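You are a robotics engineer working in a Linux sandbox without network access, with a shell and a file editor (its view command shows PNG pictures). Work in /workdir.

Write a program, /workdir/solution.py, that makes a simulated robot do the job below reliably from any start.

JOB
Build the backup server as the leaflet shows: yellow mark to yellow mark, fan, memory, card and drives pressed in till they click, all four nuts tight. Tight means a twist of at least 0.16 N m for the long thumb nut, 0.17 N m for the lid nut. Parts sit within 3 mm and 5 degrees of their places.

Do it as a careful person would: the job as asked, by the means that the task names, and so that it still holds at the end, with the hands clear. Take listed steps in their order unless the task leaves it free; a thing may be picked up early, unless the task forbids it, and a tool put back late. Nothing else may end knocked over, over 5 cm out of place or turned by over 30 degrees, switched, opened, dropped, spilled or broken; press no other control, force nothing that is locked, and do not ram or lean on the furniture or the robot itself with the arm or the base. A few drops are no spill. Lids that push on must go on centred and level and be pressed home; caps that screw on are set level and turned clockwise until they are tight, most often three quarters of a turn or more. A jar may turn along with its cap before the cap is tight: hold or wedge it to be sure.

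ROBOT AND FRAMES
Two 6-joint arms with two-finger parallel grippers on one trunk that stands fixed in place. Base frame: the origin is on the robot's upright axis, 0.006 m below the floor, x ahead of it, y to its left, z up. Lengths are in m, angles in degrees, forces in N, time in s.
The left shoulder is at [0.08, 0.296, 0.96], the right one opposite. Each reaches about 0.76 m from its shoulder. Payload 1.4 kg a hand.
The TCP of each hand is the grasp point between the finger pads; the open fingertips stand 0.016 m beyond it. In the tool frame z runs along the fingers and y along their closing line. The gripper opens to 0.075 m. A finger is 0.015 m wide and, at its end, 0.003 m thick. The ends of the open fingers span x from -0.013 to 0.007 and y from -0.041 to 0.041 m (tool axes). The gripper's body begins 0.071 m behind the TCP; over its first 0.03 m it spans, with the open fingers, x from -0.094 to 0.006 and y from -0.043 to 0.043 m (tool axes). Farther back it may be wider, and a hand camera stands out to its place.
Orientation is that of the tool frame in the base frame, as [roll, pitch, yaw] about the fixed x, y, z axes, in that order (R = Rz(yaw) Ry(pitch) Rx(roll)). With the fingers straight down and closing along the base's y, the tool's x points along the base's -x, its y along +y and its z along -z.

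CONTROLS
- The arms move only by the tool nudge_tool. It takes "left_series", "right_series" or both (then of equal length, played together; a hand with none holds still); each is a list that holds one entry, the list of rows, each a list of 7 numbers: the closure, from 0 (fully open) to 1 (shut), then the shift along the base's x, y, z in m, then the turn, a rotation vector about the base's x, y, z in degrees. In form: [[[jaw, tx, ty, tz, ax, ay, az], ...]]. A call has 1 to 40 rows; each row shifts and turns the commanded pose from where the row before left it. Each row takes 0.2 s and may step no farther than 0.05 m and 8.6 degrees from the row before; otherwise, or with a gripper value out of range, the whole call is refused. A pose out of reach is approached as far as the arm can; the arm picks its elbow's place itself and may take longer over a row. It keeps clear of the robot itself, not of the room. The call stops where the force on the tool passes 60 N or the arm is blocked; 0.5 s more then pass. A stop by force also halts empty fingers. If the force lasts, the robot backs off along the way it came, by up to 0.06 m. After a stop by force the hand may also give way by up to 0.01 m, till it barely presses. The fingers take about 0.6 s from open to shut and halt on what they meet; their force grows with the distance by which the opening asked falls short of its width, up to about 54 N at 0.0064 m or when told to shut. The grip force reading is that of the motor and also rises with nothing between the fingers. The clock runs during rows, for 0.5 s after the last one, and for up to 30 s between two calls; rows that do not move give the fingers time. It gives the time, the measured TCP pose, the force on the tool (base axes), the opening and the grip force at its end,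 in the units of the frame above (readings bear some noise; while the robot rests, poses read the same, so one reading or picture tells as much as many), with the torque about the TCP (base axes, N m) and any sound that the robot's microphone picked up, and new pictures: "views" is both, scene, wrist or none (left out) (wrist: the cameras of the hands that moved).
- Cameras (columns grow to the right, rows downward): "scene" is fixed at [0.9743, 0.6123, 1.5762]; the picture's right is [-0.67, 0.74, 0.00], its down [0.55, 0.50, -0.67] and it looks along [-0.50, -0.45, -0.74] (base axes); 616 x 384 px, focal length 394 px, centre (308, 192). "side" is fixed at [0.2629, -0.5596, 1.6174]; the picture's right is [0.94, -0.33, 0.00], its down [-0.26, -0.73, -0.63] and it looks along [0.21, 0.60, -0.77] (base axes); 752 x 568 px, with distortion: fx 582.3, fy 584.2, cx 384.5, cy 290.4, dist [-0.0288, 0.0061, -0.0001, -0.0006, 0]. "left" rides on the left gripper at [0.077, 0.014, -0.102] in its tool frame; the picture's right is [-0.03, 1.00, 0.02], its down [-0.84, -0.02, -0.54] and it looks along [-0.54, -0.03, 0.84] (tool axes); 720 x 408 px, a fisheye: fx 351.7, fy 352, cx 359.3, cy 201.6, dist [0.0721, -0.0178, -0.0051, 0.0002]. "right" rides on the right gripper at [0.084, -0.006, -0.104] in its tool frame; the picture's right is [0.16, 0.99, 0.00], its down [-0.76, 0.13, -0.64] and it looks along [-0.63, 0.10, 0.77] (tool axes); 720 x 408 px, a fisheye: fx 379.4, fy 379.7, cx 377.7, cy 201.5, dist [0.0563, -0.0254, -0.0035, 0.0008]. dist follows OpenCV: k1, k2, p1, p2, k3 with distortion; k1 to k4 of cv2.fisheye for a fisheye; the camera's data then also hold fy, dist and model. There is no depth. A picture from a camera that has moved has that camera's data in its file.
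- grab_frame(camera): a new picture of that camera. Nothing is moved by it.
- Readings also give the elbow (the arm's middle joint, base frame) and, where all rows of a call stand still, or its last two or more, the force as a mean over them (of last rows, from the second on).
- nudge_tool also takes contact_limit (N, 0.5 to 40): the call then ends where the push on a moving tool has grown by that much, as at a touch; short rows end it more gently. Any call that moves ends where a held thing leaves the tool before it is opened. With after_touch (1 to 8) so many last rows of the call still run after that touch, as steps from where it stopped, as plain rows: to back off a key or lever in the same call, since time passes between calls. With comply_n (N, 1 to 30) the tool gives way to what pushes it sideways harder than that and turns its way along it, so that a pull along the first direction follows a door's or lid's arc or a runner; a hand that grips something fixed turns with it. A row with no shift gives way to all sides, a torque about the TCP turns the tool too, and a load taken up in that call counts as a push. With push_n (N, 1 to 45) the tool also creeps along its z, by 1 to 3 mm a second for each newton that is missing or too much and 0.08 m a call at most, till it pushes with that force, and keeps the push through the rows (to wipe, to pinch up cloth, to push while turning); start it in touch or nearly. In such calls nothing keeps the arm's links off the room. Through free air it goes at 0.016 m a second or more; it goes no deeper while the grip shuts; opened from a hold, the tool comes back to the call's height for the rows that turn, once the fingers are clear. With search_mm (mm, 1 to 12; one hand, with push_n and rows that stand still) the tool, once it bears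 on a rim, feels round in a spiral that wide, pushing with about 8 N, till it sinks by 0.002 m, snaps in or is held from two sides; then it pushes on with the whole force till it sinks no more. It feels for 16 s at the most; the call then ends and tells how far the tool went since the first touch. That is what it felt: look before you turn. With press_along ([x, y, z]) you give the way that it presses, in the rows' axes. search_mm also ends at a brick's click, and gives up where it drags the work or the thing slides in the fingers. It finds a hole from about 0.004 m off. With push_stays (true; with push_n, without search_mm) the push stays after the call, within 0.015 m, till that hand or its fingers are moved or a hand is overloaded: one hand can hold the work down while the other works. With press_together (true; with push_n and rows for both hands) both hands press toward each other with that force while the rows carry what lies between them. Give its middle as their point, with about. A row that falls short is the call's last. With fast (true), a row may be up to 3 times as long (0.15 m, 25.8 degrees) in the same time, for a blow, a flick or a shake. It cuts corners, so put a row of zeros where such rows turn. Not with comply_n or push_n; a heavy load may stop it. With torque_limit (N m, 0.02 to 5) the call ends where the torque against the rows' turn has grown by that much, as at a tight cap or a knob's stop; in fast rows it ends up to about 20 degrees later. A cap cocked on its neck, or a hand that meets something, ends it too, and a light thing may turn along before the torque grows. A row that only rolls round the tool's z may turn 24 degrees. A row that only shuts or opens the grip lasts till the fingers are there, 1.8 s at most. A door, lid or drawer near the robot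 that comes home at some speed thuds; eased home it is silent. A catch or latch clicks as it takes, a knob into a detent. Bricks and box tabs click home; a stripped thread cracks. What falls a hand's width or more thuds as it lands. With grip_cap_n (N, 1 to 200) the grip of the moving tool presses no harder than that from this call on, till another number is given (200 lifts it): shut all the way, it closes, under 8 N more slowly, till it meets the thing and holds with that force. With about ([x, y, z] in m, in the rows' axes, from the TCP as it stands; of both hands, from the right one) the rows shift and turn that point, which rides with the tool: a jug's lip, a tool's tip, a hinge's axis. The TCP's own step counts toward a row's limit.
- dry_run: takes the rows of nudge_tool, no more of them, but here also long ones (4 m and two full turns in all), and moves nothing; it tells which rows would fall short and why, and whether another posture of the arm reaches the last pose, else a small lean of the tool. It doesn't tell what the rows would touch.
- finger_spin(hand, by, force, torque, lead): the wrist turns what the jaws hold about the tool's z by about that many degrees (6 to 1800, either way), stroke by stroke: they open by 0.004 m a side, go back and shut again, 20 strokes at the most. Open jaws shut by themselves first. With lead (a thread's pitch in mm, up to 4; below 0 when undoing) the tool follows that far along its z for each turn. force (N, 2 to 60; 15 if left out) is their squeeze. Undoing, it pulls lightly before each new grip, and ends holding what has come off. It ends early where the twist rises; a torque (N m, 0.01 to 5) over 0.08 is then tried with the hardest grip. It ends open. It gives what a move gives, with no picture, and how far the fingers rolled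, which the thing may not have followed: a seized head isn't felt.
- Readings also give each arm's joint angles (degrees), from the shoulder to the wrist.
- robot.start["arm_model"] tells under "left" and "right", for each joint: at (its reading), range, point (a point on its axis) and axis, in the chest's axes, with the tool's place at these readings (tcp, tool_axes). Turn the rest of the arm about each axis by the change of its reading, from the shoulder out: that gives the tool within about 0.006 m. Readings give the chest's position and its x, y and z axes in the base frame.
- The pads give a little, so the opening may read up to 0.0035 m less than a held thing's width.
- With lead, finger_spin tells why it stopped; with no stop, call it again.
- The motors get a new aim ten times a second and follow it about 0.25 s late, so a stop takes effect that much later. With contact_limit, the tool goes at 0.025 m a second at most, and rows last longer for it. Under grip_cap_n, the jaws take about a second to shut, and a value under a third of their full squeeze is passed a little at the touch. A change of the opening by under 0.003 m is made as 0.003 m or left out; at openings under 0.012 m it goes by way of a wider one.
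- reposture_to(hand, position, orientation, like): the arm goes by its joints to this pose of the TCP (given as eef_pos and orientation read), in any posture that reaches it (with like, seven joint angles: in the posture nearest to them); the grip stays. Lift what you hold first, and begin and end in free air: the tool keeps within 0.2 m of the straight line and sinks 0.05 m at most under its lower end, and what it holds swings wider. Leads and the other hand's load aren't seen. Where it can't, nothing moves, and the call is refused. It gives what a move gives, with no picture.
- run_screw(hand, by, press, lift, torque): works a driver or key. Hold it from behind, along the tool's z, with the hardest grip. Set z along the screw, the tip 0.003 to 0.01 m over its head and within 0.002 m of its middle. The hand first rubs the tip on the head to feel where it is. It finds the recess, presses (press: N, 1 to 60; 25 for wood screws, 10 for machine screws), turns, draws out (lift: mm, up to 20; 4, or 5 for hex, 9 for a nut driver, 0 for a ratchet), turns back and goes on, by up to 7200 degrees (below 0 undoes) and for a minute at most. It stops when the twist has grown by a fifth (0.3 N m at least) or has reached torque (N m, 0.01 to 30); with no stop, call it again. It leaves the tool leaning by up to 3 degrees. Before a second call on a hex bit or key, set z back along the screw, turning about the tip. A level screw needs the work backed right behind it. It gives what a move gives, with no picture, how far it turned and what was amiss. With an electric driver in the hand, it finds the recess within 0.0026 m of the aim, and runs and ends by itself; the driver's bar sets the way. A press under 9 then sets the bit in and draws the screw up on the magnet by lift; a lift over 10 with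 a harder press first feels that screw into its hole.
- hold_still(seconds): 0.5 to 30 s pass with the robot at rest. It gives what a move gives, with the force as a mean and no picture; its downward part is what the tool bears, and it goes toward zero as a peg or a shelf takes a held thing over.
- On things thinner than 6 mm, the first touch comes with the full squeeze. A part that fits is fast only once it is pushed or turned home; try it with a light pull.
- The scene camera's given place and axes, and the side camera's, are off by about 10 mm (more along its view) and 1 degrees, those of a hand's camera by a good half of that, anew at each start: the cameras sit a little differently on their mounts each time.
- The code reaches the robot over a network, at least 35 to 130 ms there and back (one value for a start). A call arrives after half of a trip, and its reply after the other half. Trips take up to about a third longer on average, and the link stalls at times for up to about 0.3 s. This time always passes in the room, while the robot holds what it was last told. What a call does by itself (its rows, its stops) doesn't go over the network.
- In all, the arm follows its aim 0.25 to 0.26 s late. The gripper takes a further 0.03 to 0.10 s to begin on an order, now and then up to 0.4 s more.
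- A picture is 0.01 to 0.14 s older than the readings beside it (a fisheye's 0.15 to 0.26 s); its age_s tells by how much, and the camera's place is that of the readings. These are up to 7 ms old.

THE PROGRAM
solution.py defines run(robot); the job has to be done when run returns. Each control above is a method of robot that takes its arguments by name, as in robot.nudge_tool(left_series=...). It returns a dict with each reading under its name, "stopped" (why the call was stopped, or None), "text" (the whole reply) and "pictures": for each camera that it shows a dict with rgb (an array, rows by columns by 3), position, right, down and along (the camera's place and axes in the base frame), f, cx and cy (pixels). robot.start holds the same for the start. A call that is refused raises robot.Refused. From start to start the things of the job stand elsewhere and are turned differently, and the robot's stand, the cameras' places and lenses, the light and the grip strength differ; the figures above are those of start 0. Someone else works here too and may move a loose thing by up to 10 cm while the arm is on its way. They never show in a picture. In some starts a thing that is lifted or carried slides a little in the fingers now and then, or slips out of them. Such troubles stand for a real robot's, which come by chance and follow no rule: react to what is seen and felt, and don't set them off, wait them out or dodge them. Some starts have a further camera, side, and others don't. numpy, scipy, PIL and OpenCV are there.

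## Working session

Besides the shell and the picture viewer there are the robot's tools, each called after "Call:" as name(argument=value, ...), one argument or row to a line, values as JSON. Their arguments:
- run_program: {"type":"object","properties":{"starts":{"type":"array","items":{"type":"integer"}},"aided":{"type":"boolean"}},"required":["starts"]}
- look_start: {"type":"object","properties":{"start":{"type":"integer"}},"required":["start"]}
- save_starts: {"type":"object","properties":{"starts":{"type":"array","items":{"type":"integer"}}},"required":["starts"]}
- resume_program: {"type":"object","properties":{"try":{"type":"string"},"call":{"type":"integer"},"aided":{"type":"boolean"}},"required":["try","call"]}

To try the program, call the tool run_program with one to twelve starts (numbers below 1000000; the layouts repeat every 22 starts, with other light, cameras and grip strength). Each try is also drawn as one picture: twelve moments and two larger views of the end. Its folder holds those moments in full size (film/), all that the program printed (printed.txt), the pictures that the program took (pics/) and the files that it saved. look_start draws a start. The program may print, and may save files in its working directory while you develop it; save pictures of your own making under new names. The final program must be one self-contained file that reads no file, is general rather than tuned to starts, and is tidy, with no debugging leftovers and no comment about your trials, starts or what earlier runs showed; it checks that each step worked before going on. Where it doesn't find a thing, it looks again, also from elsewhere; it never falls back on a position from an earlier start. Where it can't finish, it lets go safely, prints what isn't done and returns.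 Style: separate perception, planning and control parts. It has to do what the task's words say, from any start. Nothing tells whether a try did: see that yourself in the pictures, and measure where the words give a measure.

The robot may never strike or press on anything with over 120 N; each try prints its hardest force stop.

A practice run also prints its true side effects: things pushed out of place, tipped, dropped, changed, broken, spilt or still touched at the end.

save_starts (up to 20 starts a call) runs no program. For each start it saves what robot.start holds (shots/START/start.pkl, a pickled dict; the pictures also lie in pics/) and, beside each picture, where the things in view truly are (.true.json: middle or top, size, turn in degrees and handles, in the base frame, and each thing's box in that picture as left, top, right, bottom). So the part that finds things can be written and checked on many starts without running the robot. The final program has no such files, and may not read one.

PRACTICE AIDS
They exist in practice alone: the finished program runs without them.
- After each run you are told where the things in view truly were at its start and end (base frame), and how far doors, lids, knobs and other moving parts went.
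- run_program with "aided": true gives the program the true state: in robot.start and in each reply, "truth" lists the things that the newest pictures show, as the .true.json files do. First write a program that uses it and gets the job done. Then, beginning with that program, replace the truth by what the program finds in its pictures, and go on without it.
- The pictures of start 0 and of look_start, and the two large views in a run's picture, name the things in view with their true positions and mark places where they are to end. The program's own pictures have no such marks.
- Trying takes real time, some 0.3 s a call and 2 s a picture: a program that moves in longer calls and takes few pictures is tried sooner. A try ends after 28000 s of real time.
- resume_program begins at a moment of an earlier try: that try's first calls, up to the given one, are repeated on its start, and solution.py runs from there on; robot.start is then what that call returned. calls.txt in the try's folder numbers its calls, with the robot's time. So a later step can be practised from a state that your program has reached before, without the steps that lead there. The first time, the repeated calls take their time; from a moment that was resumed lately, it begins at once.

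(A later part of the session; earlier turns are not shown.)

```bash
cd /workdir; cat src/e_scene.py
```

```text
# =============================================================================
# Perception: keeping track of the scene
# =============================================================================

TABLE_TOP = Model([box((150, 1100), 900, (-30, 0), TABLE)], spacing=500)
PART_KINDS = (PROCESSOR, SINK, THUMB_NUT, THUMB_NUT, FAN, MEMORY, MEMORY, CARD, DRIVE, DRIVE, LID, LID_NUT, LID_NUT)


class Scene:
    """The arms, the table and the things of the job, kept up to date from readings and pictures."""

    def __init__(self, start):
        self.belief = Belief()
        self.arms = [Arm(self.belief, name, start) for name in ('left', 'right')]
        self.size = Numbers(self.belief, [1.0], [0.045])
        self.table = Node(self.belief, None, shift(z=0.74), doubt((0, 0, 12), 0))
        self.frame = Thing(self.belief, FRAME, self.size)
        self.board = Thing(self.belief, PARTS_BOARD, self.size)
        self.parts = [Thing(self.belief, kind, self.size) for kind in PART_KINDS]
        self.things = [self.frame, self.board] + self.parts
        self.fixtures = []

    @property
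    def scale(self):
        return self.size.values[0]

    def other(self, arm):
        return self.arms[arm is self.arms[0]]

    def bodies(self, without=()):
        """The table and what is known to be on it or in the hands."""
        things = [thing for thing in self.things if thing.found and thing not in without]
        return [thing.body() for thing in things] + self.fixed_bodies() + [Body(TABLE_TOP, self.table.pose, 1.0)]

    def fixed_bodies(self):
        return [body._replace(pose=self.table.pose @ body.pose) for body in self.fixtures]

    def seat_pose(self, seat):
        return self.frame.pose @ shift(*np.array(seat.place) * MM * self.scale)


class Sight:
    """A picture just taken by an arm's camera, to be compared with the scene."""

    def __init__(self, scene, arm, picture):
        self.scene, self.arm, self.view = scene, arm, View(picture)

    def as_seen(self, bodies):
        to_camera = inverse(self.arm.camera.pose)
        return [body._replace(pose=to_camera @ body.pose) for body in bodies]

    @cached_property
    def past_hands(self):
        """The picture, blanked where the hands are in the way."""
        hands = self.as_seen([arm.body() for arm in self.scene.arms])
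        return np.where(self.view.covered(hands)[..., None], np.float32(np.nan), self.view.image)

    def relative(self, node, scaled):
        """A node's pose in the camera's axes, and how its look changes with each unknown."""
        camera, origin = self.arm.camera, node.pose[:3, 3]
        pose = inverse(camera.pose) @ node.pose
        slopes = step_axes(camera.pose).T @ (node.slopes(origin) - camera.slopes(origin))
        if scaled:
            slopes[:3, self.scene.size.slots] = -pose[:3, 3:] / self.scene.scale
        return pose, slopes

    def believe(self, node, fit, error, scaled=True):
        """Takes a fit into the belief; the error is that of the model."""
        scale = self.scene.scale

        def measure():
            pose, slopes = self.relative(node, scaled)
            pose[:3, 3] *= scale / self.scene.scale if scaled else 1
            return step_between(pose, fit.pose), slopes

        information = fit.information @ inverse(np.eye(6) + error @ fit.information)
        self.scene.belief.fuse(measure, information, rounds=3 if norm(measure()[0][:3]) > 4 * MM else 1)

    def fit_fingers(self):
        """Learns how the camera sits on the hand."""
        error = doubt(0.4, 0.15)
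        covariance = self.scene.belief.doubt(self.relative(self.arm.tool, False)[1]) + error
        hand, = self.as_seen([self.arm.body()])
        start = rough_fit(self.view, hand, [], self.view.image, covariance)
        fit = fine_fit(self.view, hand._replace(pose=start), [], hand.pose, covariance)
        if fit.score > 0.65:
            self.believe(self.arm.tool, fit, error, scaled=False)
        return fit

    def fit(self, thing, leeway=None):
        """Looks for a thing near where it is believed to be, or a leeway (its parent's axes) farther."""
        covariance = self.scene.belief.doubt(self.relative(thing, True)[1]) + model_error(thing.kind)
        if leeway is not None:
            axes = step_axes(inverse(self.arm.camera.pose) @ thing.base)
            covariance = covariance + axes @ leeway @ axes.T
        body, *others = self.as_seen([thing.body()] + self.scene.bodies(without=[thing]))
        start = rough_fit(self.view, body, others, self.past_hands, covariance)
        hands = self.as_seen([arm.body() for arm in self.scene.arms])
        return fine_fit(self.view, body._replace(pose=start), others + hands, body.pose, covariance)

    def track(self, thing, leeway):
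        """Brings a thing's pose up to date, and tells whether it was seen."""
        fit, moved = self.fit(thing), self.fit(thing, leeway)
        if moved.score > max(fit.score + 0.07, 0.6) and moved.count > max(0.7 * fit.count, 25):
            thing.loosen(leeway)
            fit = moved
        if fit.score > 0.5:
            self.believe(thing, fit, model_error(thing.kind))
        return fit.score > 0.5


def model_error(kind):
    return doubt(0.15, np.degrees(0.2 * MM / kind.model.radius))
```

```bash
cd /workdir; cat src/h_paths.py src/i_grasps.py src/j_frame.py
```

```text
# =============================================================================
# Planning: room for the hands, and ways between poses
# =============================================================================

class Setback(Exception):
    """A step has not worked, or can't be done as things stand."""


FULL_OPENING = 0.075
FINGER_REACH = 16 * MM
NEAR = 0.025
TRUNK = Body(Model([box((-200, 125), 240, (0, 1050), ROOM)], spacing=500), np.eye(4), 1.0)


@lru_cache(maxsize=None)
def hand_spheres(arm, opening):
    """Spheres (x, y, z, radius) that fill the hand at an opening in mm, swollen away from the fingertips."""
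    edges = hand_model(arm.side, opening).points / MM
    tips = edges[:, 2] > -8
    rows = [(*point, 0) for point in np.vstack([thinned(edges[tips], 5), thinned(edges[~tips], 12)])]
    filling = ((-5, 3, -5, 3), (-6, 5, -20, 5), (-22, 3, -20, 3), (-5, 9, -36, 8), (-22, 6, -36, 5),
               (-38, 4, -40, 3), (-4, 13, -54, 11), (-20, 13, -56, 9), (-3, 12, -71, 12))
    rows += [(x, a * (y + opening / 2), z, radius) for (x, y, z, radius), a in pairs(filling, SIDES)]
    rows += [(x, y, -82, 12) for x, y in pairs(np.linspace(-85, -2, 6), np.linspace(-34, 34, 5))]
    rows += [(-44, 0, z, radius) for z, radius in ((-120, 48), (-165, 42), (-200, 42))]
    lens = carry(arm.camera.local, [(a * 0.012, 0, -0.014) for a in SIDES]) / MM
    rows += [(*point, 22) for point in lens] + [(x, 0, -120, 20) for x in (20, 50)]
    rows = np.array(rows) * MM
    rows[:, 3] += 0.04 * np.minimum(FINGER_REACH - rows[:, 2], 0.1)
    return rows


def placed(spheres, poses):
    """The spheres carried to each of the poses."""
    result = np.empty((len(poses),) + spheres.shape, np.float32)
    result[..., :3], result[..., 3] = carry(poses, spheres[:, :3]), spheres[:, 3]
    return result


def skin_spheres(thing, pose=np.eye(4)):
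    return np.pad(carry(pose, thing.kind.model.skin * thing.scale), ((0, 0), (0, 1)))


def arm_spheres(arm, angles, opening):
    """Spheres that fill the forearm and the hand with its load, for each row of angles."""
    poses, joints = arm.linkage.forward(angles + arm.linkage.offsets.values)
    shares = np.linspace(0, 1, 6)[:, None]
    forearm = joints[2, 0, :, None] * shares + joints[3, 0, :, None] * (1 - shares)
    spheres = [hand_spheres(arm, round(opening / MM))] + ([skin_spheres(arm.load, arm.load.local)] if arm.load else [])
    return np.concatenate([placed(np.vstack(spheres), arm.linkage.pose_at(angles)),
                           np.pad(forearm, ((0, 0), (0, 0), (0, 1)), constant_values=0.045)], 1)


def taken_by(arm):
    return arm_spheres(arm, arm.linkage.angles[None], arm.opening)[0]


def gaps(spheres, bodies):
    """For each row of spheres its least gap to the bodies, up to NEAR."""
    flat = spheres.reshape(-1, 4)
    result = np.full(len(flat), NEAR)
    bottoms = flat[:, 2] - flat[:, 3]
    for model, pose, scale in bodies:
        corners = carry(pose, model.corners * scale)
        low, high = corners.min(0) - NEAR, corners.max(0) + NEAR
        near = np.flatnonzero(bottoms < high[2])
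        x, y, _, radii = flat[near].T
        near = near[(x + radii > low[0]) & (x - radii < high[0]) & (y + radii > low[1]) & (y - radii < high[1])]
        if len(near):
            radii = flat[near, 3]
            apart = model.distance(carry(inverse(pose), flat[near, :3]) / scale, (NEAR + radii.max()) / scale)
            result[near] = np.minimum(result[near], apart * scale - radii)
    return result.reshape(spheres.shape[:2]).min(1)


def sphere_gaps(rows, others):
    """For each row of spheres its least gap to those of the other arm, up to NEAR; thick parts count as thicker."""
    def close_to(spheres, group):
        low, high = (group[:, :3] - group[:, 3:]).min(0), (group[:, :3] + group[:, 3:]).max(0)
        return spheres[(np.maximum(low - spheres[:, :3], spheres[:, :3] - high) < spheres[:, 3:] + NEAR).all(1)]

    result, others = np.full(len(rows), NEAR), others * (1, 1, 1, 1.35)
    for index, row in enumerate(rows * (1, 1, 1, 1.35)):
        mine, theirs = close_to(row, others)[:, None], close_to(others, row)
        result[index] = (norm(mine[..., :3] - theirs[:, :3]) - mine[..., 3] - theirs[:, 3]).min(initial=NEAR)
    return result


def hand_gaps(arm, poses, openings, bodies):
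    """The least gap between the hand and the bodies at each pose, with its opening."""
    openings = np.broadcast_to(np.round(np.minimum(openings, FULL_OPENING) / MM).astype(int), len(poses))
    result = np.zeros(len(poses))
    for opening in np.unique(openings):
        chosen = np.flatnonzero(openings == opening)
        for batch in np.array_split(chosen, 1 + len(chosen) // 400):
            result[batch] = gaps(placed(hand_spheres(arm, opening), poses[batch]), bodies)
    return result


def strain(arm, poses, reserve=1.0):
    """A cost that grows near the joints' limits; it is infinite where less than the reserve is left."""
    angles = arm.linkage.angles_for(poses)
    slack = np.minimum(angles - JOINT_LOW, JOINT_HIGH - angles) / (3, 3, 10, 2.5, 4, 4)
    return np.where(slack.min(-1) >= reserve, np.exp(0.5 - 0.5 * np.maximum(slack, 0)).sum(-1), np.inf)


def outward(arm, point):
    """The level direction from the arm's root to a point."""
    return unit((point - arm.linkage.root) * (1, 1, 0))


def polar_pose(arm, inward, radius, height, tilt=0, lean=0, roll=0):
    """A tool pose by its bearing and distance from the arm's root, mirrored for the left arm."""
    mirror = -arm.side
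    place = shift(*arm.linkage.root[:2], height) @ turn(Z, mirror * inward) @ shift(radius)
    return place @ turn(Y, -tilt) @ turn(X, mirror * lean) @ turn(Z, mirror * roll) @ turn(Y, 180)


def raised(arm, pose, height):
    """The pose that much higher, tilted or drawn in as little as the arm needs to get there."""
    away = outward(arm, pose[:3, 3])
    choices = sorted(pairs((0, 6, -6, 12, -12, 20, -20, 35), (0, 0.015, 0.04, 0.09)), key=lambda c: abs(c[0]) + 400 * c[1])
    for tilt, pull in choices:
        result = shift(*Z * height - away * pull) @ turned_about(pose, pose[:3, 3], np.cross(away, Z), tilt)
        if np.isfinite(strain(arm, result)):
            return result
    return pose


def joint_line(arm, start, end, stride):
    """Angles from start (left out) to end, in steps that move the hand by about the stride."""
    steps = steps_through(arm.linkage.forward(np.linspace(start, end, 7))[0])
    count = int(6 * max(norm(steps[:, :3]).max(), 0.2 * norm(steps[:, 3:]).max()) / stride) + 1
    return np.linspace(start, end, count + 1)[1:]


def route(scene, arm, goal, opening):
    """Joint angles to pass through, so that the tool comes to the goal without touching anything."""
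    if not np.isfinite(strain(arm, goal, 0)):
        raise Setback(f'the {arm.name} arm cannot reach that far')
    neighbour, opening = taken_by(scene.other(arm)), max(opening, arm.opening)
    bodies = scene.bodies(without=[arm.load]) + [TRUNK]
    heights = 0.03, 0.06, 0.1, 0.15, 0.21
    sides = [[end] + [raised(arm, end, height) for height in heights] for end in (arm.linkage.pose, goal)]
    stops = arm.linkage.angles_for(np.array(sides[0] + sides[1]))
    first, last = 0, len(sides[0])
    stops[first] = arm.linkage.angles
    drawn_in = (stops[first] + stops[last]) / 2
    drawn_in[1:4] = arm.linkage.angles_for(polar_pose(arm, 0, 0.28, 0.98))[1:4]
    stops = np.vstack([stops, drawn_in])
    places = arm.linkage.pose_at(stops)[:, :3, 3]

    def room(angles):
        spheres = arm_spheres(arm, angles, opening)
        return np.minimum(gaps(spheres, bodies), sphere_gaps(spheres, neighbour))

    at_ends = room(stops[[first, last]])

    @lru_cache(maxsize=None)
    def shortfall(a, b):
        if a == b:
            return 0.0
        angles = joint_line(arm, stops[a], stops[b], 0.018)
        from_ends = norm(arm.linkage.pose_at(angles)[:, None, :3, 3] - places[[first, last]])
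        return (np.minimum(0.02, (at_ends + 0.2 * from_ends).min(1) - 2 * MM) - room(angles)).max()

    ways = [(first, a, via, b, last) for a, b in pairs(range(last), range(last, 2 * last)) for via in (a, 2 * last)]
    ways.sort(key=lambda way: norm(np.diff(places[list(way)], axis=0)).sum())
    for allowance in 0, 0.005, 0.011:
        for way in ways:
            if all(shortfall(way[k], way[k + 1]) <= allowance for k in (0, 3, 1, 2)):
                return stops[list(dict.fromkeys(way))]
    raise Setback(f'the {arm.name} arm finds no free way')


def vantages(scene, arm, points, elevations, distances):
    """Tool poses, best first, from which the arm's camera sees the points, and from another side than the other's."""
    other, middle = scene.other(arm), points.mean(0)
    bearings = turn(Z, np.arange(0, 360, 20))[:, None] @ turn(Y, 90 + np.array(elevations)) @ turn(Z, -90)
    eyes = (shift(*middle) @ bearings.reshape(-1, 1, 4, 4) @ np.array([shift(z=-d) for d in distances])).reshape(-1, 4, 4)
    bodies, seen = scene.bodies(without=[arm.load]), 0.0
    for point in points:
        blockers = [body._replace(pose=shift(*-point) @ body.pose) for body in bodies + [other.body()]]
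        seen = seen + np.isinf(cast(blockers, unit(eyes[:, :3, 3] - point))[0]) / len(points)
    alike = eyes[:, :3, 2] @ unit(middle - other.camera.pose[:3, 3])
    costs = 2 * np.square(alike) - 2 * np.log(seen + 0.05) + 15 * norm(eyes[:, :3, 3] - middle)
    tools = eyes[:, None] @ turn(Z, np.arange(0, 360, 30)) @ turn(X, -18) @ inverse(arm.camera.local)
    costs, tools = (costs[:, None] + 0.5 * strain(arm, tools)).ravel(), tools.reshape(-1, 4, 4)
    neighbour = taken_by(other) + (0, 0, -0.015, 0.005)
    order = np.argsort(costs)[:np.isfinite(costs).sum()]
    for batch in np.array_split(order, 1 + len(order) // 40):
        spheres = arm_spheres(arm, arm.linkage.angles_for(tools[batch]), FULL_OPENING)
        for index in np.flatnonzero(gaps(spheres, bodies + [TRUNK]) > 0.02):
            if sphere_gaps(spheres[index][None], neighbour)[0] > 0.02:
                yield tools[batch[index]]


# =============================================================================
# Planning: grasps
# =============================================================================

# Tool poses in a thing's axes, the widths between the fingers, and how much worse than the best each is.
Grasps = namedtuple('Grasps', 'poses widths costs')
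Hold = namedtuple('Hold', 'arm pose width')
APPROACH = 0.035
PICK_SPREAD, RELEASE_SPREAD = 0.016, 0.007


@lru_cache(maxsize=None)
def grasps_of(arm, kind, scale):
    """All the ways in which the hand can close on a kind of thing."""
    rows = []
    for (middle, width, line, bites, cost), sign, lean in pairs(kind.pinches, SIDES, range(-180, 180, 10)):
        along = turn(line, lean)[:3, :3] @ (-X if line is Z else -Z)
        for rank, bite in enumerate(bites):
            pose = shift(*np.array(middle) * scale * MM + along * (bite * MM - FINGER_REACH))
            pose[:3, :3] = np.array([np.cross(sign * line, along), sign * line, along]).T
            if sign > 0 or not kind.round:
                rows.append((pose, width * scale * MM, cost + 0.5 * rank))
    poses, widths, costs = map(np.array, zip(*rows))
    body = [Body(kind.model, np.eye(4), scale)]
    free = hand_gaps(arm, poses, widths + 3 * MM, body) > -0.5 * MM
    for back in 0.5 * APPROACH, APPROACH:
        free &= hand_gaps(arm, poses @ shift(z=-back), widths + PICK_SPREAD, body) > 0
    return Grasps(poses[free], widths[free], costs[free])


def holding_costs(arm, poses, openings, bodies, rise, squeeze=0.0):
    """How awkward tool poses (any array of them) are to come to, to close or open at, and to rise from."""
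    costs = strain(arm, poses) + 0.3 * strain(arm, poses @ shift(z=-APPROACH), 0.3) + 0.3 * strain(arm, shift(z=rise) @ poses, 0.3)
    openings = np.broadcast_to(openings, costs.shape)
    for back in 0, 0.7 * APPROACH:
        open_ = np.isfinite(costs)
        gap = hand_gaps(arm, poses[open_] @ shift(z=-back), openings[open_], bodies) + squeeze
        costs[open_] += np.where(gap > 0, np.exp(-np.maximum(gap, 0) / (4 * MM)), np.inf)
    return costs


def slant(poses):
    """How far the fingers are from pointing straight down, in degrees."""
    return np.degrees(np.arccos(np.clip(-poses[..., 2, 2], -1, 1)))


def grasps_for(arm, thing):
    return grasps_of(arm, thing.kind, round(thing.scale * 50) / 50)


def twins_of(thing):
    """The turns that leave a thing as it is; a round one's begin where its y is level."""
    up = thing.pose[2, :3]
    return thing.kind.twins @ turn(Z, heading(up) if thing.kind.round else 0)


def pick_costs(scene, arm, part):
    """For each grasp the cost of taking the part from where it lies, and the tool's pose in the part's axes."""
    grasps, bodies = grasps_for(arm, part), scene.bodies(without=[part])
    costs, poses = np.full(len(grasps.costs), np.inf), grasps.poses.copy()
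    for wedge in 0, 8, -8, 16, -16, 24, -24:
        extra = 0.6 * (wedge / 8) ** 2
        if costs.min() > extra + 1.5:
            pads = shift(z=6 * MM)
            trials = twins_of(part)[:, None] @ grasps.poses @ pads @ turn(X, wedge) @ inverse(pads)
            found = holding_costs(arm, part.pose @ trials, grasps.widths + PICK_SPREAD, bodies, 0.02) + extra
            found += np.square(slant(part.pose @ trials) / 60)
            better = found.min(0) < costs
            costs[better], poses[better] = found.min(0)[better], trials[found.argmin(0), range(len(costs))][better]
    return costs + grasps.costs, poses


def seat_costs(scene, arm, part, seat, poses, widths):
    """For each twin of the part and each grasp the cost of putting the part into the seat."""
    tools = scene.seat_pose(seat) @ part.kind.twins[:, None] @ poses
    bodies = scene.bodies(without=[part])
    costs = holding_costs(arm, tools, widths + RELEASE_SPREAD, bodies, (seat.depth + 10) * MM, 3 * MM)
    return costs + np.square(slant(tools) / 16)


def widest_stroke(scene, nut, seat):
    """The hold on a nut, and the falling angles about its stud, with which a hand can turn it farthest at a go."""
    bodies, pinch = scene.bodies(without=[nut]), nut.kind.pinches[0]
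    angles, options = np.arange(720, 0, -15), []
    for arm, lean in pairs(scene.arms, (0, 8, 16)):
        tips = (pinch.middle[2] * scene.scale - pinch.bites[0]) * MM
        hold = Hold(arm, shift(z=tips) @ turn(Y, 180 - lean) @ shift(z=-FINGER_REACH), pinch.width * scene.scale * MM)
        poses = scene.seat_pose(seat) @ turn(Z, angles) @ hold.pose
        costs = holding_costs(arm, poses, hold.width + PICK_SPREAD, bodies, 0.01)
        for first, last in itertools.combinations(range(len(angles)), 2):
            options.append((costs[first:last + 1].sum() / 3 - (last - first), hold, angles[first:last + 1]))
    cost, hold, angles = min(options, key=lambda option: option[0])
    if not np.isfinite(cost):
        raise Setback(f'no hand can turn the {nut.kind.name}')
    return hold, angles


def touch_on(scene, part, seat):
    """The hold in which shut fingertips stand best on the top of a part, crosswise if it is narrow."""
    top = shift(z=part.kind.model.corners[:, 2].max() * scene.scale)
    poses = top @ turn(Z, range(0, 360, 15))[:, None] @ turn(Y, range(150, 211, 10)) @ shift(z=-FINGER_REACH)
    poses, bodies = poses.reshape(-1, 4, 4), scene.bodies(without=[part])
    costs = np.array([holding_costs(arm, part.pose @ poses, 0.0, bodies, 0.02) for arm in scene.arms])
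    costs += np.square(slant(poses) / 12) + 2 * np.square(poses[:, :3, 0] @ unit(np.array(seat.slot, float)))
    if not np.isfinite(costs.min()):
        raise Setback(f'no hand gets to the top of the {part.kind.name}')
    side, index = np.unravel_index(costs.argmin(), costs.shape)
    return Hold(scene.arms[side], poses[index], 0.0)


# =============================================================================
# Planning: where the frame has to stand
# =============================================================================

def footprint_gaps(thing, poses, bodies):
    spheres = skin_spheres(thing)
    low, high = spheres.min(0), spheres.max(0)
    rim = (np.minimum(spheres - low, high - spheres)[:, :2].min(1) < MM) & (spheres[:, 2] < 6 * MM)
    return gaps(placed(spheres[rim], poses), bodies)


def building_costs(scene, poses):
    """How awkward the whole build is with the frame at each of these poses."""
    total = np.zeros(len(poses))
    for seat, part in zip(SEATS, scene.parts):
        best = np.full(len(poses), 25.0)
        for arm in scene.arms:
            grasps = grasps_for(arm, part)
            picks = np.minimum(pick_costs(scene, arm, part)[0], 6) if part.found and not part.kind.round else 0 * grasps.costs
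            good = (slant(grasps.poses) < 35) & (grasps.costs < 0.4)
            tools = shift(*np.array(seat.place) * MM * scene.scale) @ part.kind.twins[::3 if part.kind.round else 1, None]
            tools = poses[:, None, None] @ (shift(z=0.02) @ tools @ grasps.poses[good])
            costs = 2 * strain(arm, tools) + np.square(slant(tools) / 16) + picks[good]
            best = np.minimum(best, costs.min((1, 2)))
        total += best
    return total


def frame_way(scene):
    """Poses through which the frame can slide to where the arms reach its seats best."""
    frame = scene.frame
    fixed = [scene.board.body()] + scene.fixed_bodies()

    def moved(xs, ys, turns):
        steps = np.array([(x, y, 0, 0, 0, np.radians(angle)) for x, y, angle in pairs(xs, ys, turns)])
        poses = np.array([stepped(frame.pose, step) for step in steps])
        return poses, footprint_gaps(frame, poses, fixed), norm(steps * (1, 1, 0, 0, 0, 0.15))

    def first_reached(start, poses, costs):
        needed = min(footprint_gaps(frame, start[None], fixed)[0] - MM, 8 * MM)
        for index in np.argsort(costs):
            if footprint_gaps(frame, between(start, poses[index], 12), fixed).min() > needed:
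                return poses[index]
        return start

    poses, room, length = moved(np.arange(-0.04, 0.011, 0.01), np.arange(-0.04, 0.041, 0.01), range(-24, 25, 4))
    freed = first_reached(frame.pose, poses, 0.1 * length - room)
    x, y = frame.pose[:2, 3]
    poses, room, length = moved(np.arange(0.32, 0.57, 0.02) - x, np.arange(-0.16, 0.21, 0.015) - y, range(-42, 43, 6))
    free = (room > 0.01) & (scene.overhang(poses) < 0.02)
    poses, length = poses[free], length[free]
    return [frame.pose, freed, first_reached(freed, poses, building_costs(scene, poses) + 8 * length)]


def post_grasps(scene, way):
    """For each arm the tool's pose, in the frame's axes, in which it can hold a post all along the way."""
    bodies, options = scene.bodies(without=[scene.frame]), []
    for arm in scene.arms:
        grasps = grasps_for(arm, scene.frame)
        poses = grasps.poses.copy()
        poses[:, :2, 3] *= scene.scale / (round(scene.scale * 50) / 50)
        costs = holding_costs(arm, np.array(way)[:, None] @ poses, 0.04, bodies, 0.03).max(0)
        costs += np.square((slant(poses) - 20) / 35)
        options.append([(costs[k], poses[k]) for k in np.argsort(costs)[:40] if np.isfinite(costs[k])])

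    def cost(choice):
        (left_cost, left), (right_cost, right) = choice
        return left_cost + right_cost + 10 * abs((way[0] @ (left + right))[1, 3] / 2 - way[0][1, 3])

    for choice in sorted(pairs(*options), key=cost):
        grasps = {arm: pose for arm, (_, pose) in zip(scene.arms, choice)}
        if norm(step_between(*grasps.values())[:3]) > 0.1:
            left, right = (arm_spheres(arm, arm.linkage.angles_for(way @ pose), 0.04) for arm, pose in grasps.items())
            if min(sphere_gaps(a[None], b)[0] for a, b in zip(left, right)) >= NEAR:
                return grasps
    raise Setback('the posts of the frame are out of reach')
```

```bash
cd /workdir; cat src/k_rig.py src/m_hands.py src/n_fitting.py src/o_nuts.py
```

```text
# =============================================================================
# Control: moving the arms and the fingers
# =============================================================================

MOST_ROWS = 40
JOINT_STIFFNESS = np.array([1.4, 1.3, 1.5, 0.19, 0.19, 0.19])  # N m for a degree
FULL_GRIP = 200


class Rig:
    """The robot's controls. Poses given to it are true ones; it allows for sag and for the readings' errors."""

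    def __init__(self, robot, scene):
        self.robot, self.scene = robot, scene
        self.closure = {arm: 0.0 for arm in scene.arms}
        self.command = {arm: arm.reading for arm in scene.arms}
        self.sag = {arm: np.zeros(6) for arm in scene.arms}
        self.clicks = 0

    def play(self, commands, stride=0.04, **options):
        """Takes the commands of one arm or both through poses, in rows no longer than the stride."""
        rows = np.zeros((len(commands), max(len(poses) for poses in commands.values()), 6))
        for own, (arm, poses) in zip(rows, commands.items()):
            own[:len(poses)] = steps_through([self.command[arm], *poses]) * np.repeat([1, 180 / np.pi], 3)
            self.command[arm] = poses[-1]
        widest = 16 if options.get('fast') else min(8.2, 1000 * stride)
        shares = np.maximum(norm(rows[..., :3]) / stride, norm(rows[..., 3:]) / widest).max(0).astype(int) + 1
        rows = np.repeat(rows / shares[:, None], shares, axis=1)
        fell_short = set()
        for batch in np.array_split(rows, 1 + (shares.sum() - 1) // MOST_ROWS, axis=1):
            series = {arm.name + '_series': [np.insert(own, 0, self.closure[arm], axis=1).tolist()]
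                      for arm, own in zip(commands, batch)}
            reply = self.robot.nudge_tool(**series, **options)
            for arm in self.scene.arms:
                arm.read(reply)
            self.clicks += bool(re.search('heard.*(snap|click)', reply['text']))
            fell_short |= {arm for arm in commands if reply['stopped'] or f'{arm.name} hand out of' in reply['text']}
            if reply['stopped']:
                break
        for arm in fell_short:
            self.command[arm], self.sag[arm] = arm.reading, np.zeros(6)
        if reply['stopped']:
            raise Setback(reply['stopped'].split(';')[0])
        return reply

    def wait(self, arms, rows=1, **options):
        return self.play({arm: [self.command[arm]] * rows for arm in arms}, **options)

    def sights(self, arms):
        pictures = self.wait(arms, views='wrist')['pictures']
        return [Sight(self.scene, arm, pictures[arm.name]) for arm in arms]

    def look(self, arms, things):
        """Brings things up to date from new pictures, and gives those that were seen."""
        slid, askew = doubt((10, 10, 0), (0, 0, 4)), doubt(3, 4)
        return {thing for sight, thing in pairs(self.sights(arms), things)
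                if sight.track(thing, slid if thing.parent is self.scene.table else askew)}

    def open(self, arm, width=FULL_OPENING):
        self.closure[arm] = max(0.0, 1 - width / FULL_OPENING)
        if abs(arm.opening - width) > MM:
            self.wait([arm], 2)

    def shut(self, arm, force):
        self.closure[arm] = 1.0
        self.wait([arm], 3, grip_cap_n=force)

    def take_as_free(self, arm):
        """Takes the present gap between command and reading as the one at which the tool presses on nothing."""
        self.sag[arm] = arm.linkage.backward(self.command[arm]) - arm.linkage.angles

    def commands_for(self, arm, angles):
        return arm.linkage.forward(np.clip(angles + self.sag[arm], JOINT_LOW, JOINT_HIGH))[0]

    def swing(self, ways):
        """Takes one arm or both through joint angles in free air, gently at both ends."""
        commands = {}
        for arm, stops in ways.items():
            angles = np.vstack([stops[0]] + [joint_line(arm, a, b, 0.028) for a, b in zip(stops, stops[1:])])
            eased = [angles[:2].mean(0), *angles[1:-1], angles[-2:].mean(0), angles[-1]]
            commands[arm] = self.commands_for(arm, np.array(eased))
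        self.play(commands)
        for arm in ways:
            self.take_as_free(arm)

    def travel(self, arm, goal, opening=None):
        """Goes to a pose by a free way; an empty hand can take a new opening as it goes."""
        stops = route(self.scene, arm, goal, opening or 0.0)
        if opening is not None:
            self.closure[arm] = max(0.0, 1 - opening / FULL_OPENING)
        self.swing({arm: stops})

    def lead(self, paths, stride=0.01, force=np.zeros(3), at=np.zeros(3), **options):
        """Takes one tool or both straight through poses. Held up there, a tool would exert the force at that point."""
        commands = {}
        for arm, poses in paths.items():
            angles = arm.linkage.angles_for(np.array([arm.tool.pose, *poses]) @ inverse(arm.tool.local))
            wound = force @ np.degrees(arm.linkage.twists(at)[:3]) / JOINT_STIFFNESS
            commands[arm] = self.commands_for(arm, angles[1:] + arm.linkage.angles - angles[0] + wound)
        return self.play(commands, stride, **options)

    def settle(self, arm, goal, tolerance=0.5 * MM, tries=6):
        """Goes straight to a pose in free air, and makes up for sag and friction till the readings agree."""
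        for _ in range(tries):
            if norm(step_between(arm.tool.pose, goal) * (1, 1, 0.5, 0.06, 0.06, 0.06)) > tolerance:
                self.lead({arm: [goal]})
                self.take_as_free(arm)


# =============================================================================
# Control: taking things and letting them go
# =============================================================================

GRIP_FORCES = {PROCESSOR: 12}
PADS = np.array([0, 0, 0.008])
FINGERTIPS = FINGER_REACH * Z


class Hands:
    """What the hands can do with the things of the job."""

    def __init__(self, rig):
        self.rig, self.scene = rig, rig.scene

    def park(self, arm):
        pose = polar_pose(arm, -35, 0.25, 0.99)
        if norm(step_between(arm.tool.pose, pose)[:3]) > 0.03:
            self.rig.travel(arm, pose)

    def watch(self, arm, points):
        """Brings a free hand's camera to where it sees the points, and tells whether there was such a place."""
        for pose in itertools.islice(vantages(self.scene, arm, points, (22, 35, 50), (0.2, 0.245, 0.285, 0.33)), 6):
            with suppress(Setback):
                self.rig.travel(arm, pose, FULL_OPENING)
                return True
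        return False

    def reach_for(self, hold, part):
        """Puts the open fingers round a part, looking on the way."""
        rig, arm = self.rig, hold.arm
        planned = part.pose
        rig.travel(arm, planned @ hold.pose @ shift(z=-APPROACH), hold.width + PICK_SPREAD)
        if not rig.look([arm], [part]) and part.parent is self.scene.table:
            part.parent = None
            raise Setback(f'the {part.kind.name} is no longer where it was')
        if norm(step_between(planned, part.pose)[:3]) > 0.02:
            raise Setback(f'the {part.kind.name} has been moved')
        rig.settle(arm, part.pose @ hold.pose @ shift(z=-0.8 * APPROACH), 1.5 * MM, 3)
        rig.settle(arm, part.pose @ hold.pose @ shift(z=-6 * MM), 1.5 * MM, 2)
        rig.look([arm], [part])
        rig.settle(arm, part.pose @ hold.pose, 0.6 * MM, 4)
        if norm(step_between(arm.tool.pose, part.pose @ hold.pose)[:3]) > 5 * MM:
            self.withdraw(arm)
            raise Setback(f'the fingers do not get round the {part.kind.name}')

    def grip(self, hold, part):
        """Shuts the fingers on a part, and opens them again unless they find it as wide as it should be."""
        arm = hold.arm
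        self.rig.shut(arm, GRIP_FORCES.get(part.kind, FULL_GRIP))
        if not max(hold.width - 5 * MM, 1.5 * MM) < arm.opening < hold.width + 2.5 * MM:
            self.rig.open(arm, hold.width + PICK_SPREAD)
            self.withdraw(arm)
            part.loosen(doubt(4, 8))
            raise Setback(f'the fingers have missed the {part.kind.name}')

    def adopt(self, arm, part):
        """Takes it that the part rides in the hand from now on, squared up by the pads."""
        local = inverse(arm.tool.pose) @ part.pose
        faces = local[:3, :3] * np.sign(local[1, :3])
        face = unit(Y - local[1, 2] * local[:3, 2]) if part.kind.round else faces[:, faces[1].argmax()]
        pinched = PADS - face * ((PADS - local[:3, 3]) @ face)
        if abs(face @ local[:3, 2]) > 0.7:
            pinched = PADS
        local = shift(y=-pinched[1]) @ turned_about(local, pinched, unit(np.cross(face, Y)), angle_between(face, Y))
        part.put(arm.tool, arm.tool.pose @ local, doubt((2, 0.5, 2), (1.5, 3, 1)))
        arm.load = part

    def pick(self, hold, part):
        arm = hold.arm
        self.park(self.scene.other(arm))
        self.reach_for(hold, part)
        self.grip(hold, part)
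        self.adopt(arm, part)
        self.rig.lead({arm: [raised(arm, arm.tool.pose, height) for height in (0.018, 0.036)]}, 0.007)
        self.check_load(arm)

    def check_load(self, arm):
        """Sees how the part sits in the fingers, if it still does."""
        part = arm.load
        part.loosen(doubt((1.5, 0.1, 1.5), (0.5, 3, 0.3)))
        if not self.rig.look([arm], [part]):
            part.loosen(doubt((6, 0.5, 6), (2, 20, 2)))
            self.rig.look([arm], [part])
        if arm.opening < 1.2 * MM:
            arm.load = part.parent = None
            raise Setback(f'the {part.kind.name} has slipped out of the fingers')

    def let_go(self, arm, support):
        """Leaves the part to what now bears it."""
        part = arm.load
        self.rig.lead({arm: [arm.tool.pose]})
        part.ride_on(support, doubt(1, 1.5))
        arm.load = None
        self.rig.open(arm, arm.opening + RELEASE_SPREAD + 2 * MM)
        self.withdraw(arm)

    def withdraw(self, arm):
        """Draws the fingers back along their length, as far as the arm can."""
        poses = arm.tool.pose @ np.array([shift(z=-share * APPROACH) for share in (0.4, 0.8, 1.1)])
        self.rig.lead({arm: poses[:max(1, np.isfinite(strain(arm, poses, 0)).sum())]})

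    def press_on(self, arm, point, forces):
        """Presses down at a point that the hand or its load touches, harder and harder till something clicks."""
        rig, pose, before = self.rig, arm.tool.pose, self.rig.clicks
        try:
            for force in forces:
                rig.lead({arm: [pose]}, 0.008, -force * Z, point)
                if rig.clicks > before or pose[2, 3] - arm.tool.pose[2, 3] > (8 + 0.2 * force) * MM:
                    break
        finally:
            rig.lead({arm: [pose]}, 0.03)
        return rig.clicks > before

    def touch(self, hold, part):
        """Stands the shut fingertips on a part."""
        rig, arm = self.rig, hold.arm
        self.park(self.scene.other(arm))
        rig.travel(arm, part.pose @ hold.pose @ shift(z=-0.02), 0.04)
        rig.look([arm], [self.scene.frame, part])
        rig.shut(arm, FULL_GRIP)
        rig.settle(arm, shift(z=4 * MM) @ part.pose @ hold.pose, MM, 4)
        rig.lead({arm: [shift(z=-3 * MM) @ part.pose @ hold.pose]}, 0.003)


# =============================================================================
# Control: fitting a part into its seat
# =============================================================================

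TOUCH = 3.0
PRESSES = 12, 22, 32, 42, 50


def offset(place=(0, 0, 0), spin=(0, 0, 0)):
    return np.r_[place, spin].astype(float)


def star_strokes(count, radius):
    """Aims, each with no shove, that criss-cross a growing circle and turn a part of that radius to and fro."""
    for k in range(count):
        reach = min(1 + 0.15 * k, 3.2) * MM
        yield offset(reach * turn(Z, 153 * k)[:3, 0], 0.4 * reach * np.sin(1.9 * k) / radius * Z), np.zeros(3)


def slot_strokes(count, radius, along, tilt):
    """Aims to and fro across a slot, each with a shove (N) towards the end at which the part dips."""
    for k in range(count):
        across = (-1) ** k * min(1.2 + 0.2 * k, 3) * MM * np.cross(Z, along)
        yield offset(across, tilt + 0.6 * MM * np.sin(1.9 * k) / radius * Z), 0.3 * (k % 8) * along


class Fitting:
    """A part that goes with a hand, and its seat. Offsets are steps from home, in the frame's axes."""

    def __init__(self, hands, arm, part, seat, twin):
        self.hands, self.rig, self.scene = hands, hands.rig, hands.scene
        self.arm, self.part, self.seat, self.twin = arm, part, seat, twin
        self.depth, self.entered = np.array([seat.depth, seat.entered]) * MM * self.scene.scale
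        self.radius = norm(part.kind.model.corners[:, :2]).max()
        self.watchers = [arm]

    def offset(self):
        return step_between(self.twin, inverse(self.scene.seat_pose(self.seat)) @ self.part.pose)

    def tool_at(self, aim, height):
        return self.scene.seat_pose(self.seat) @ shift(z=height) @ stepped(self.twin, aim) @ inverse(self.part.local)

    def look(self):
        self.part.loosen(doubt((0.4, 0.1, 0.4), (0.4, 1, 0.2)))
        self.scene.frame.loosen(doubt((0.2, 0.2, 0), (0, 0, 0.1)))
        return len(self.rig.look(self.watchers, [self.scene.frame, self.part])) == 2

    def come_over(self):
        """Brings the part over its seat, and the other hand's camera to the side of it."""
        self.rig.travel(self.arm, self.tool_at(offset(), self.depth + 0.02))
        skin = self.part.kind.model.skin
        foot = thinned(skin[skin[:, 2] < skin[:, 2].min() + MM], self.radius / 2)
        foot = (foot + MM * (unit(foot * (1, 1, 0)) - Z)) * self.scene.scale
        other = self.scene.other(self.arm)
        if self.hands.watch(other, carry(shift(z=self.depth + 5 * MM) @ self.scene.seat_pose(self.seat) @ self.twin, foot)):
            self.watchers.append(other)
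        self.part.loosen(doubt((2, 0.1, 2), (0.5, 3, 0.3)))

    def land(self, aim):
        """Lowers the part, looking twice on the way, till it bears lightly on what is below."""
        lowest = self.depth + self.radius * norm(aim[3:])
        for height, tries in (8 * MM, 2), (2 * MM, 4):
            if not self.look():
                raise Setback(f'the {self.part.kind.name} cannot be seen over its seat')
            self.rig.settle(self.arm, self.tool_at(aim, lowest + height), 0.7 * MM, tries)
        self.rig.lead({self.arm: [self.tool_at(aim, self.depth - 2 * MM)]}, 0.003)
        self.bear(aim, -TOUCH * Z)

    def bear(self, aim, force):
        """Leads the part to an offset at its present height, where it presses with a force (the frame's axes)."""
        pose = self.tool_at(aim, self.offset()[2])
        self.rig.lead({self.arm: [pose]}, 0.004, self.scene.frame.pose[:3, :3] @ force, self.part.pose[:3, 3])

    def rub(self, strokes, until):
        """Slides the part about till it has sunk to a height, with as much drag as its friction needs."""
        drag, bias = 0.6, offset()
        for aim, shove in strokes:
            here = self.offset()
            if here[2] < until or norm(here[:2]) > 6 * MM:
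                return
            way = unit((aim - here)[:3] * (1, 1, 0))
            self.bear(aim + bias, drag * way + shove - TOUCH * Z)
            miss = (aim - self.offset())[:3] * (1, 1, 0)
            drag = np.clip(drag + 0.15 * miss @ way / MM, 0, 3)
            bias = np.clip(bias + offset(0.3 * miss), -3 * MM, 3 * MM)

    def sink(self):
        """Takes the part, once it has entered, as far down as it goes under a light push."""
        heights = [np.inf, self.offset()[2]]
        for k in range(14):
            self.bear(self.offset() * (0.7, 0.7, 0, 0, 0, 0.5), 0.5 * turn(Z, 153 * k)[:3, 0] - 1.5 * TOUCH * Z)
            heights.append(self.offset()[2])
            if heights[-3] - heights[-1] < 0.7 * MM:
                return

    def enter(self):
        """Feels the part into its seat; where it doesn't go, lifts it and begins anew."""
        for attempt in range(4):
            slot = (-1) ** attempt * np.array(self.seat.slot) * MM
            along = unit(slot)
            tilt = np.cross(Z, along) * 1.5 * MM / (norm(slot) + MM)
            self.land(offset(-1.5 * MM * along, tilt))
            self.rub(slot_strokes(16, self.radius, along, tilt) if slot.any() else star_strokes(22, self.radius), self.entered)
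            if self.offset()[2] < self.entered:
                self.sink()
            self.look()
            if self.offset()[2] < self.entered and norm(self.offset()[:2]) < 2.2 * MM:
                return
            self.rig.lead({self.arm: [shift(z=self.depth + 0.016 - self.offset()[2]) @ self.arm.tool.pose]}, 0.005)
        raise Setback(f'the {self.part.kind.name} does not go into its seat')

    def lay(self):
        """Stands the fingertips on the rim of the seat, so that the part between them can drop in."""
        self.land(offset())
        for _ in range(4):
            self.look()
            if norm(self.offset()[:2]) < 0.5 * MM:
                return
            self.rub([(offset(), np.zeros(3))] * 3, -np.inf)


# =============================================================================
# Control: running a nut down its stud
# =============================================================================

PITCH = 0.8 * MM
RUNNING_GRIP = 30


class Spanner:
    """A hand that turns a nut clockwise, stroke by stroke. Its angles count about the stud."""

    def __init__(self, hands, nut, seat):
        self.hands, self.rig, self.scene = hands, hands.rig, hands.scene
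        self.nut, self.seat = nut, seat
        self.hold, self.angles = widest_stroke(self.scene, nut, seat)
        self.arm = self.hold.arm
        self.height = self.seen_height()

    def seen_height(self):
        return (inverse(self.scene.seat_pose(self.seat)) @ self.nut.pose)[2, 3]

    def tool_at(self, angles):
        return self.scene.seat_pose(self.seat) @ shift(z=max(self.height, 0)) @ turn(Z, angles) @ self.hold.pose

    def twist(self, angles, **options):
        """Turns through the angles, bearing down a little, and gives the twist (N m) that is left against it."""
        self.rig.lead({self.arm: self.tool_at(angles)}, 0.04, -1.5 * Z, self.arm.tool.pose[:3, 3], **options)
        return self.arm.torque[2]

    def stroke(self, grip):
        """Grips, turns, lets go and swings back. Gives the twist that was met."""
        rig, arm = self.rig, self.arm
        rig.shut(arm, grip)
        if abs(arm.opening - self.hold.width) > 4 * MM:
            raise Setback(f'the fingers have missed the {self.nut.kind.name}')
        met = self.twist(self.angles[1:], fast=True)
        self.height -= PITCH * np.ptp(self.angles) / 360
        rig.open(arm, self.hold.width + PICK_SPREAD)
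        rig.lead({arm: self.tool_at(self.angles[::-1])}, 0.04, fast=True)
        rig.settle(arm, self.tool_at(self.angles[0]), 1.5 * MM, 2)
        return met

    def come_on(self):
        self.hands.park(self.scene.other(self.arm))
        self.rig.travel(self.arm, self.tool_at(self.angles[0]) @ shift(z=-APPROACH), self.hold.width + PICK_SPREAD)
        self.rig.look([self.arm], [self.scene.frame, self.nut])
        self.height = self.seen_height()
        for back in 0.7 * APPROACH, 0:
            self.rig.settle(self.arm, self.tool_at(self.angles[0]) @ shift(z=-back), MM, 2)
```

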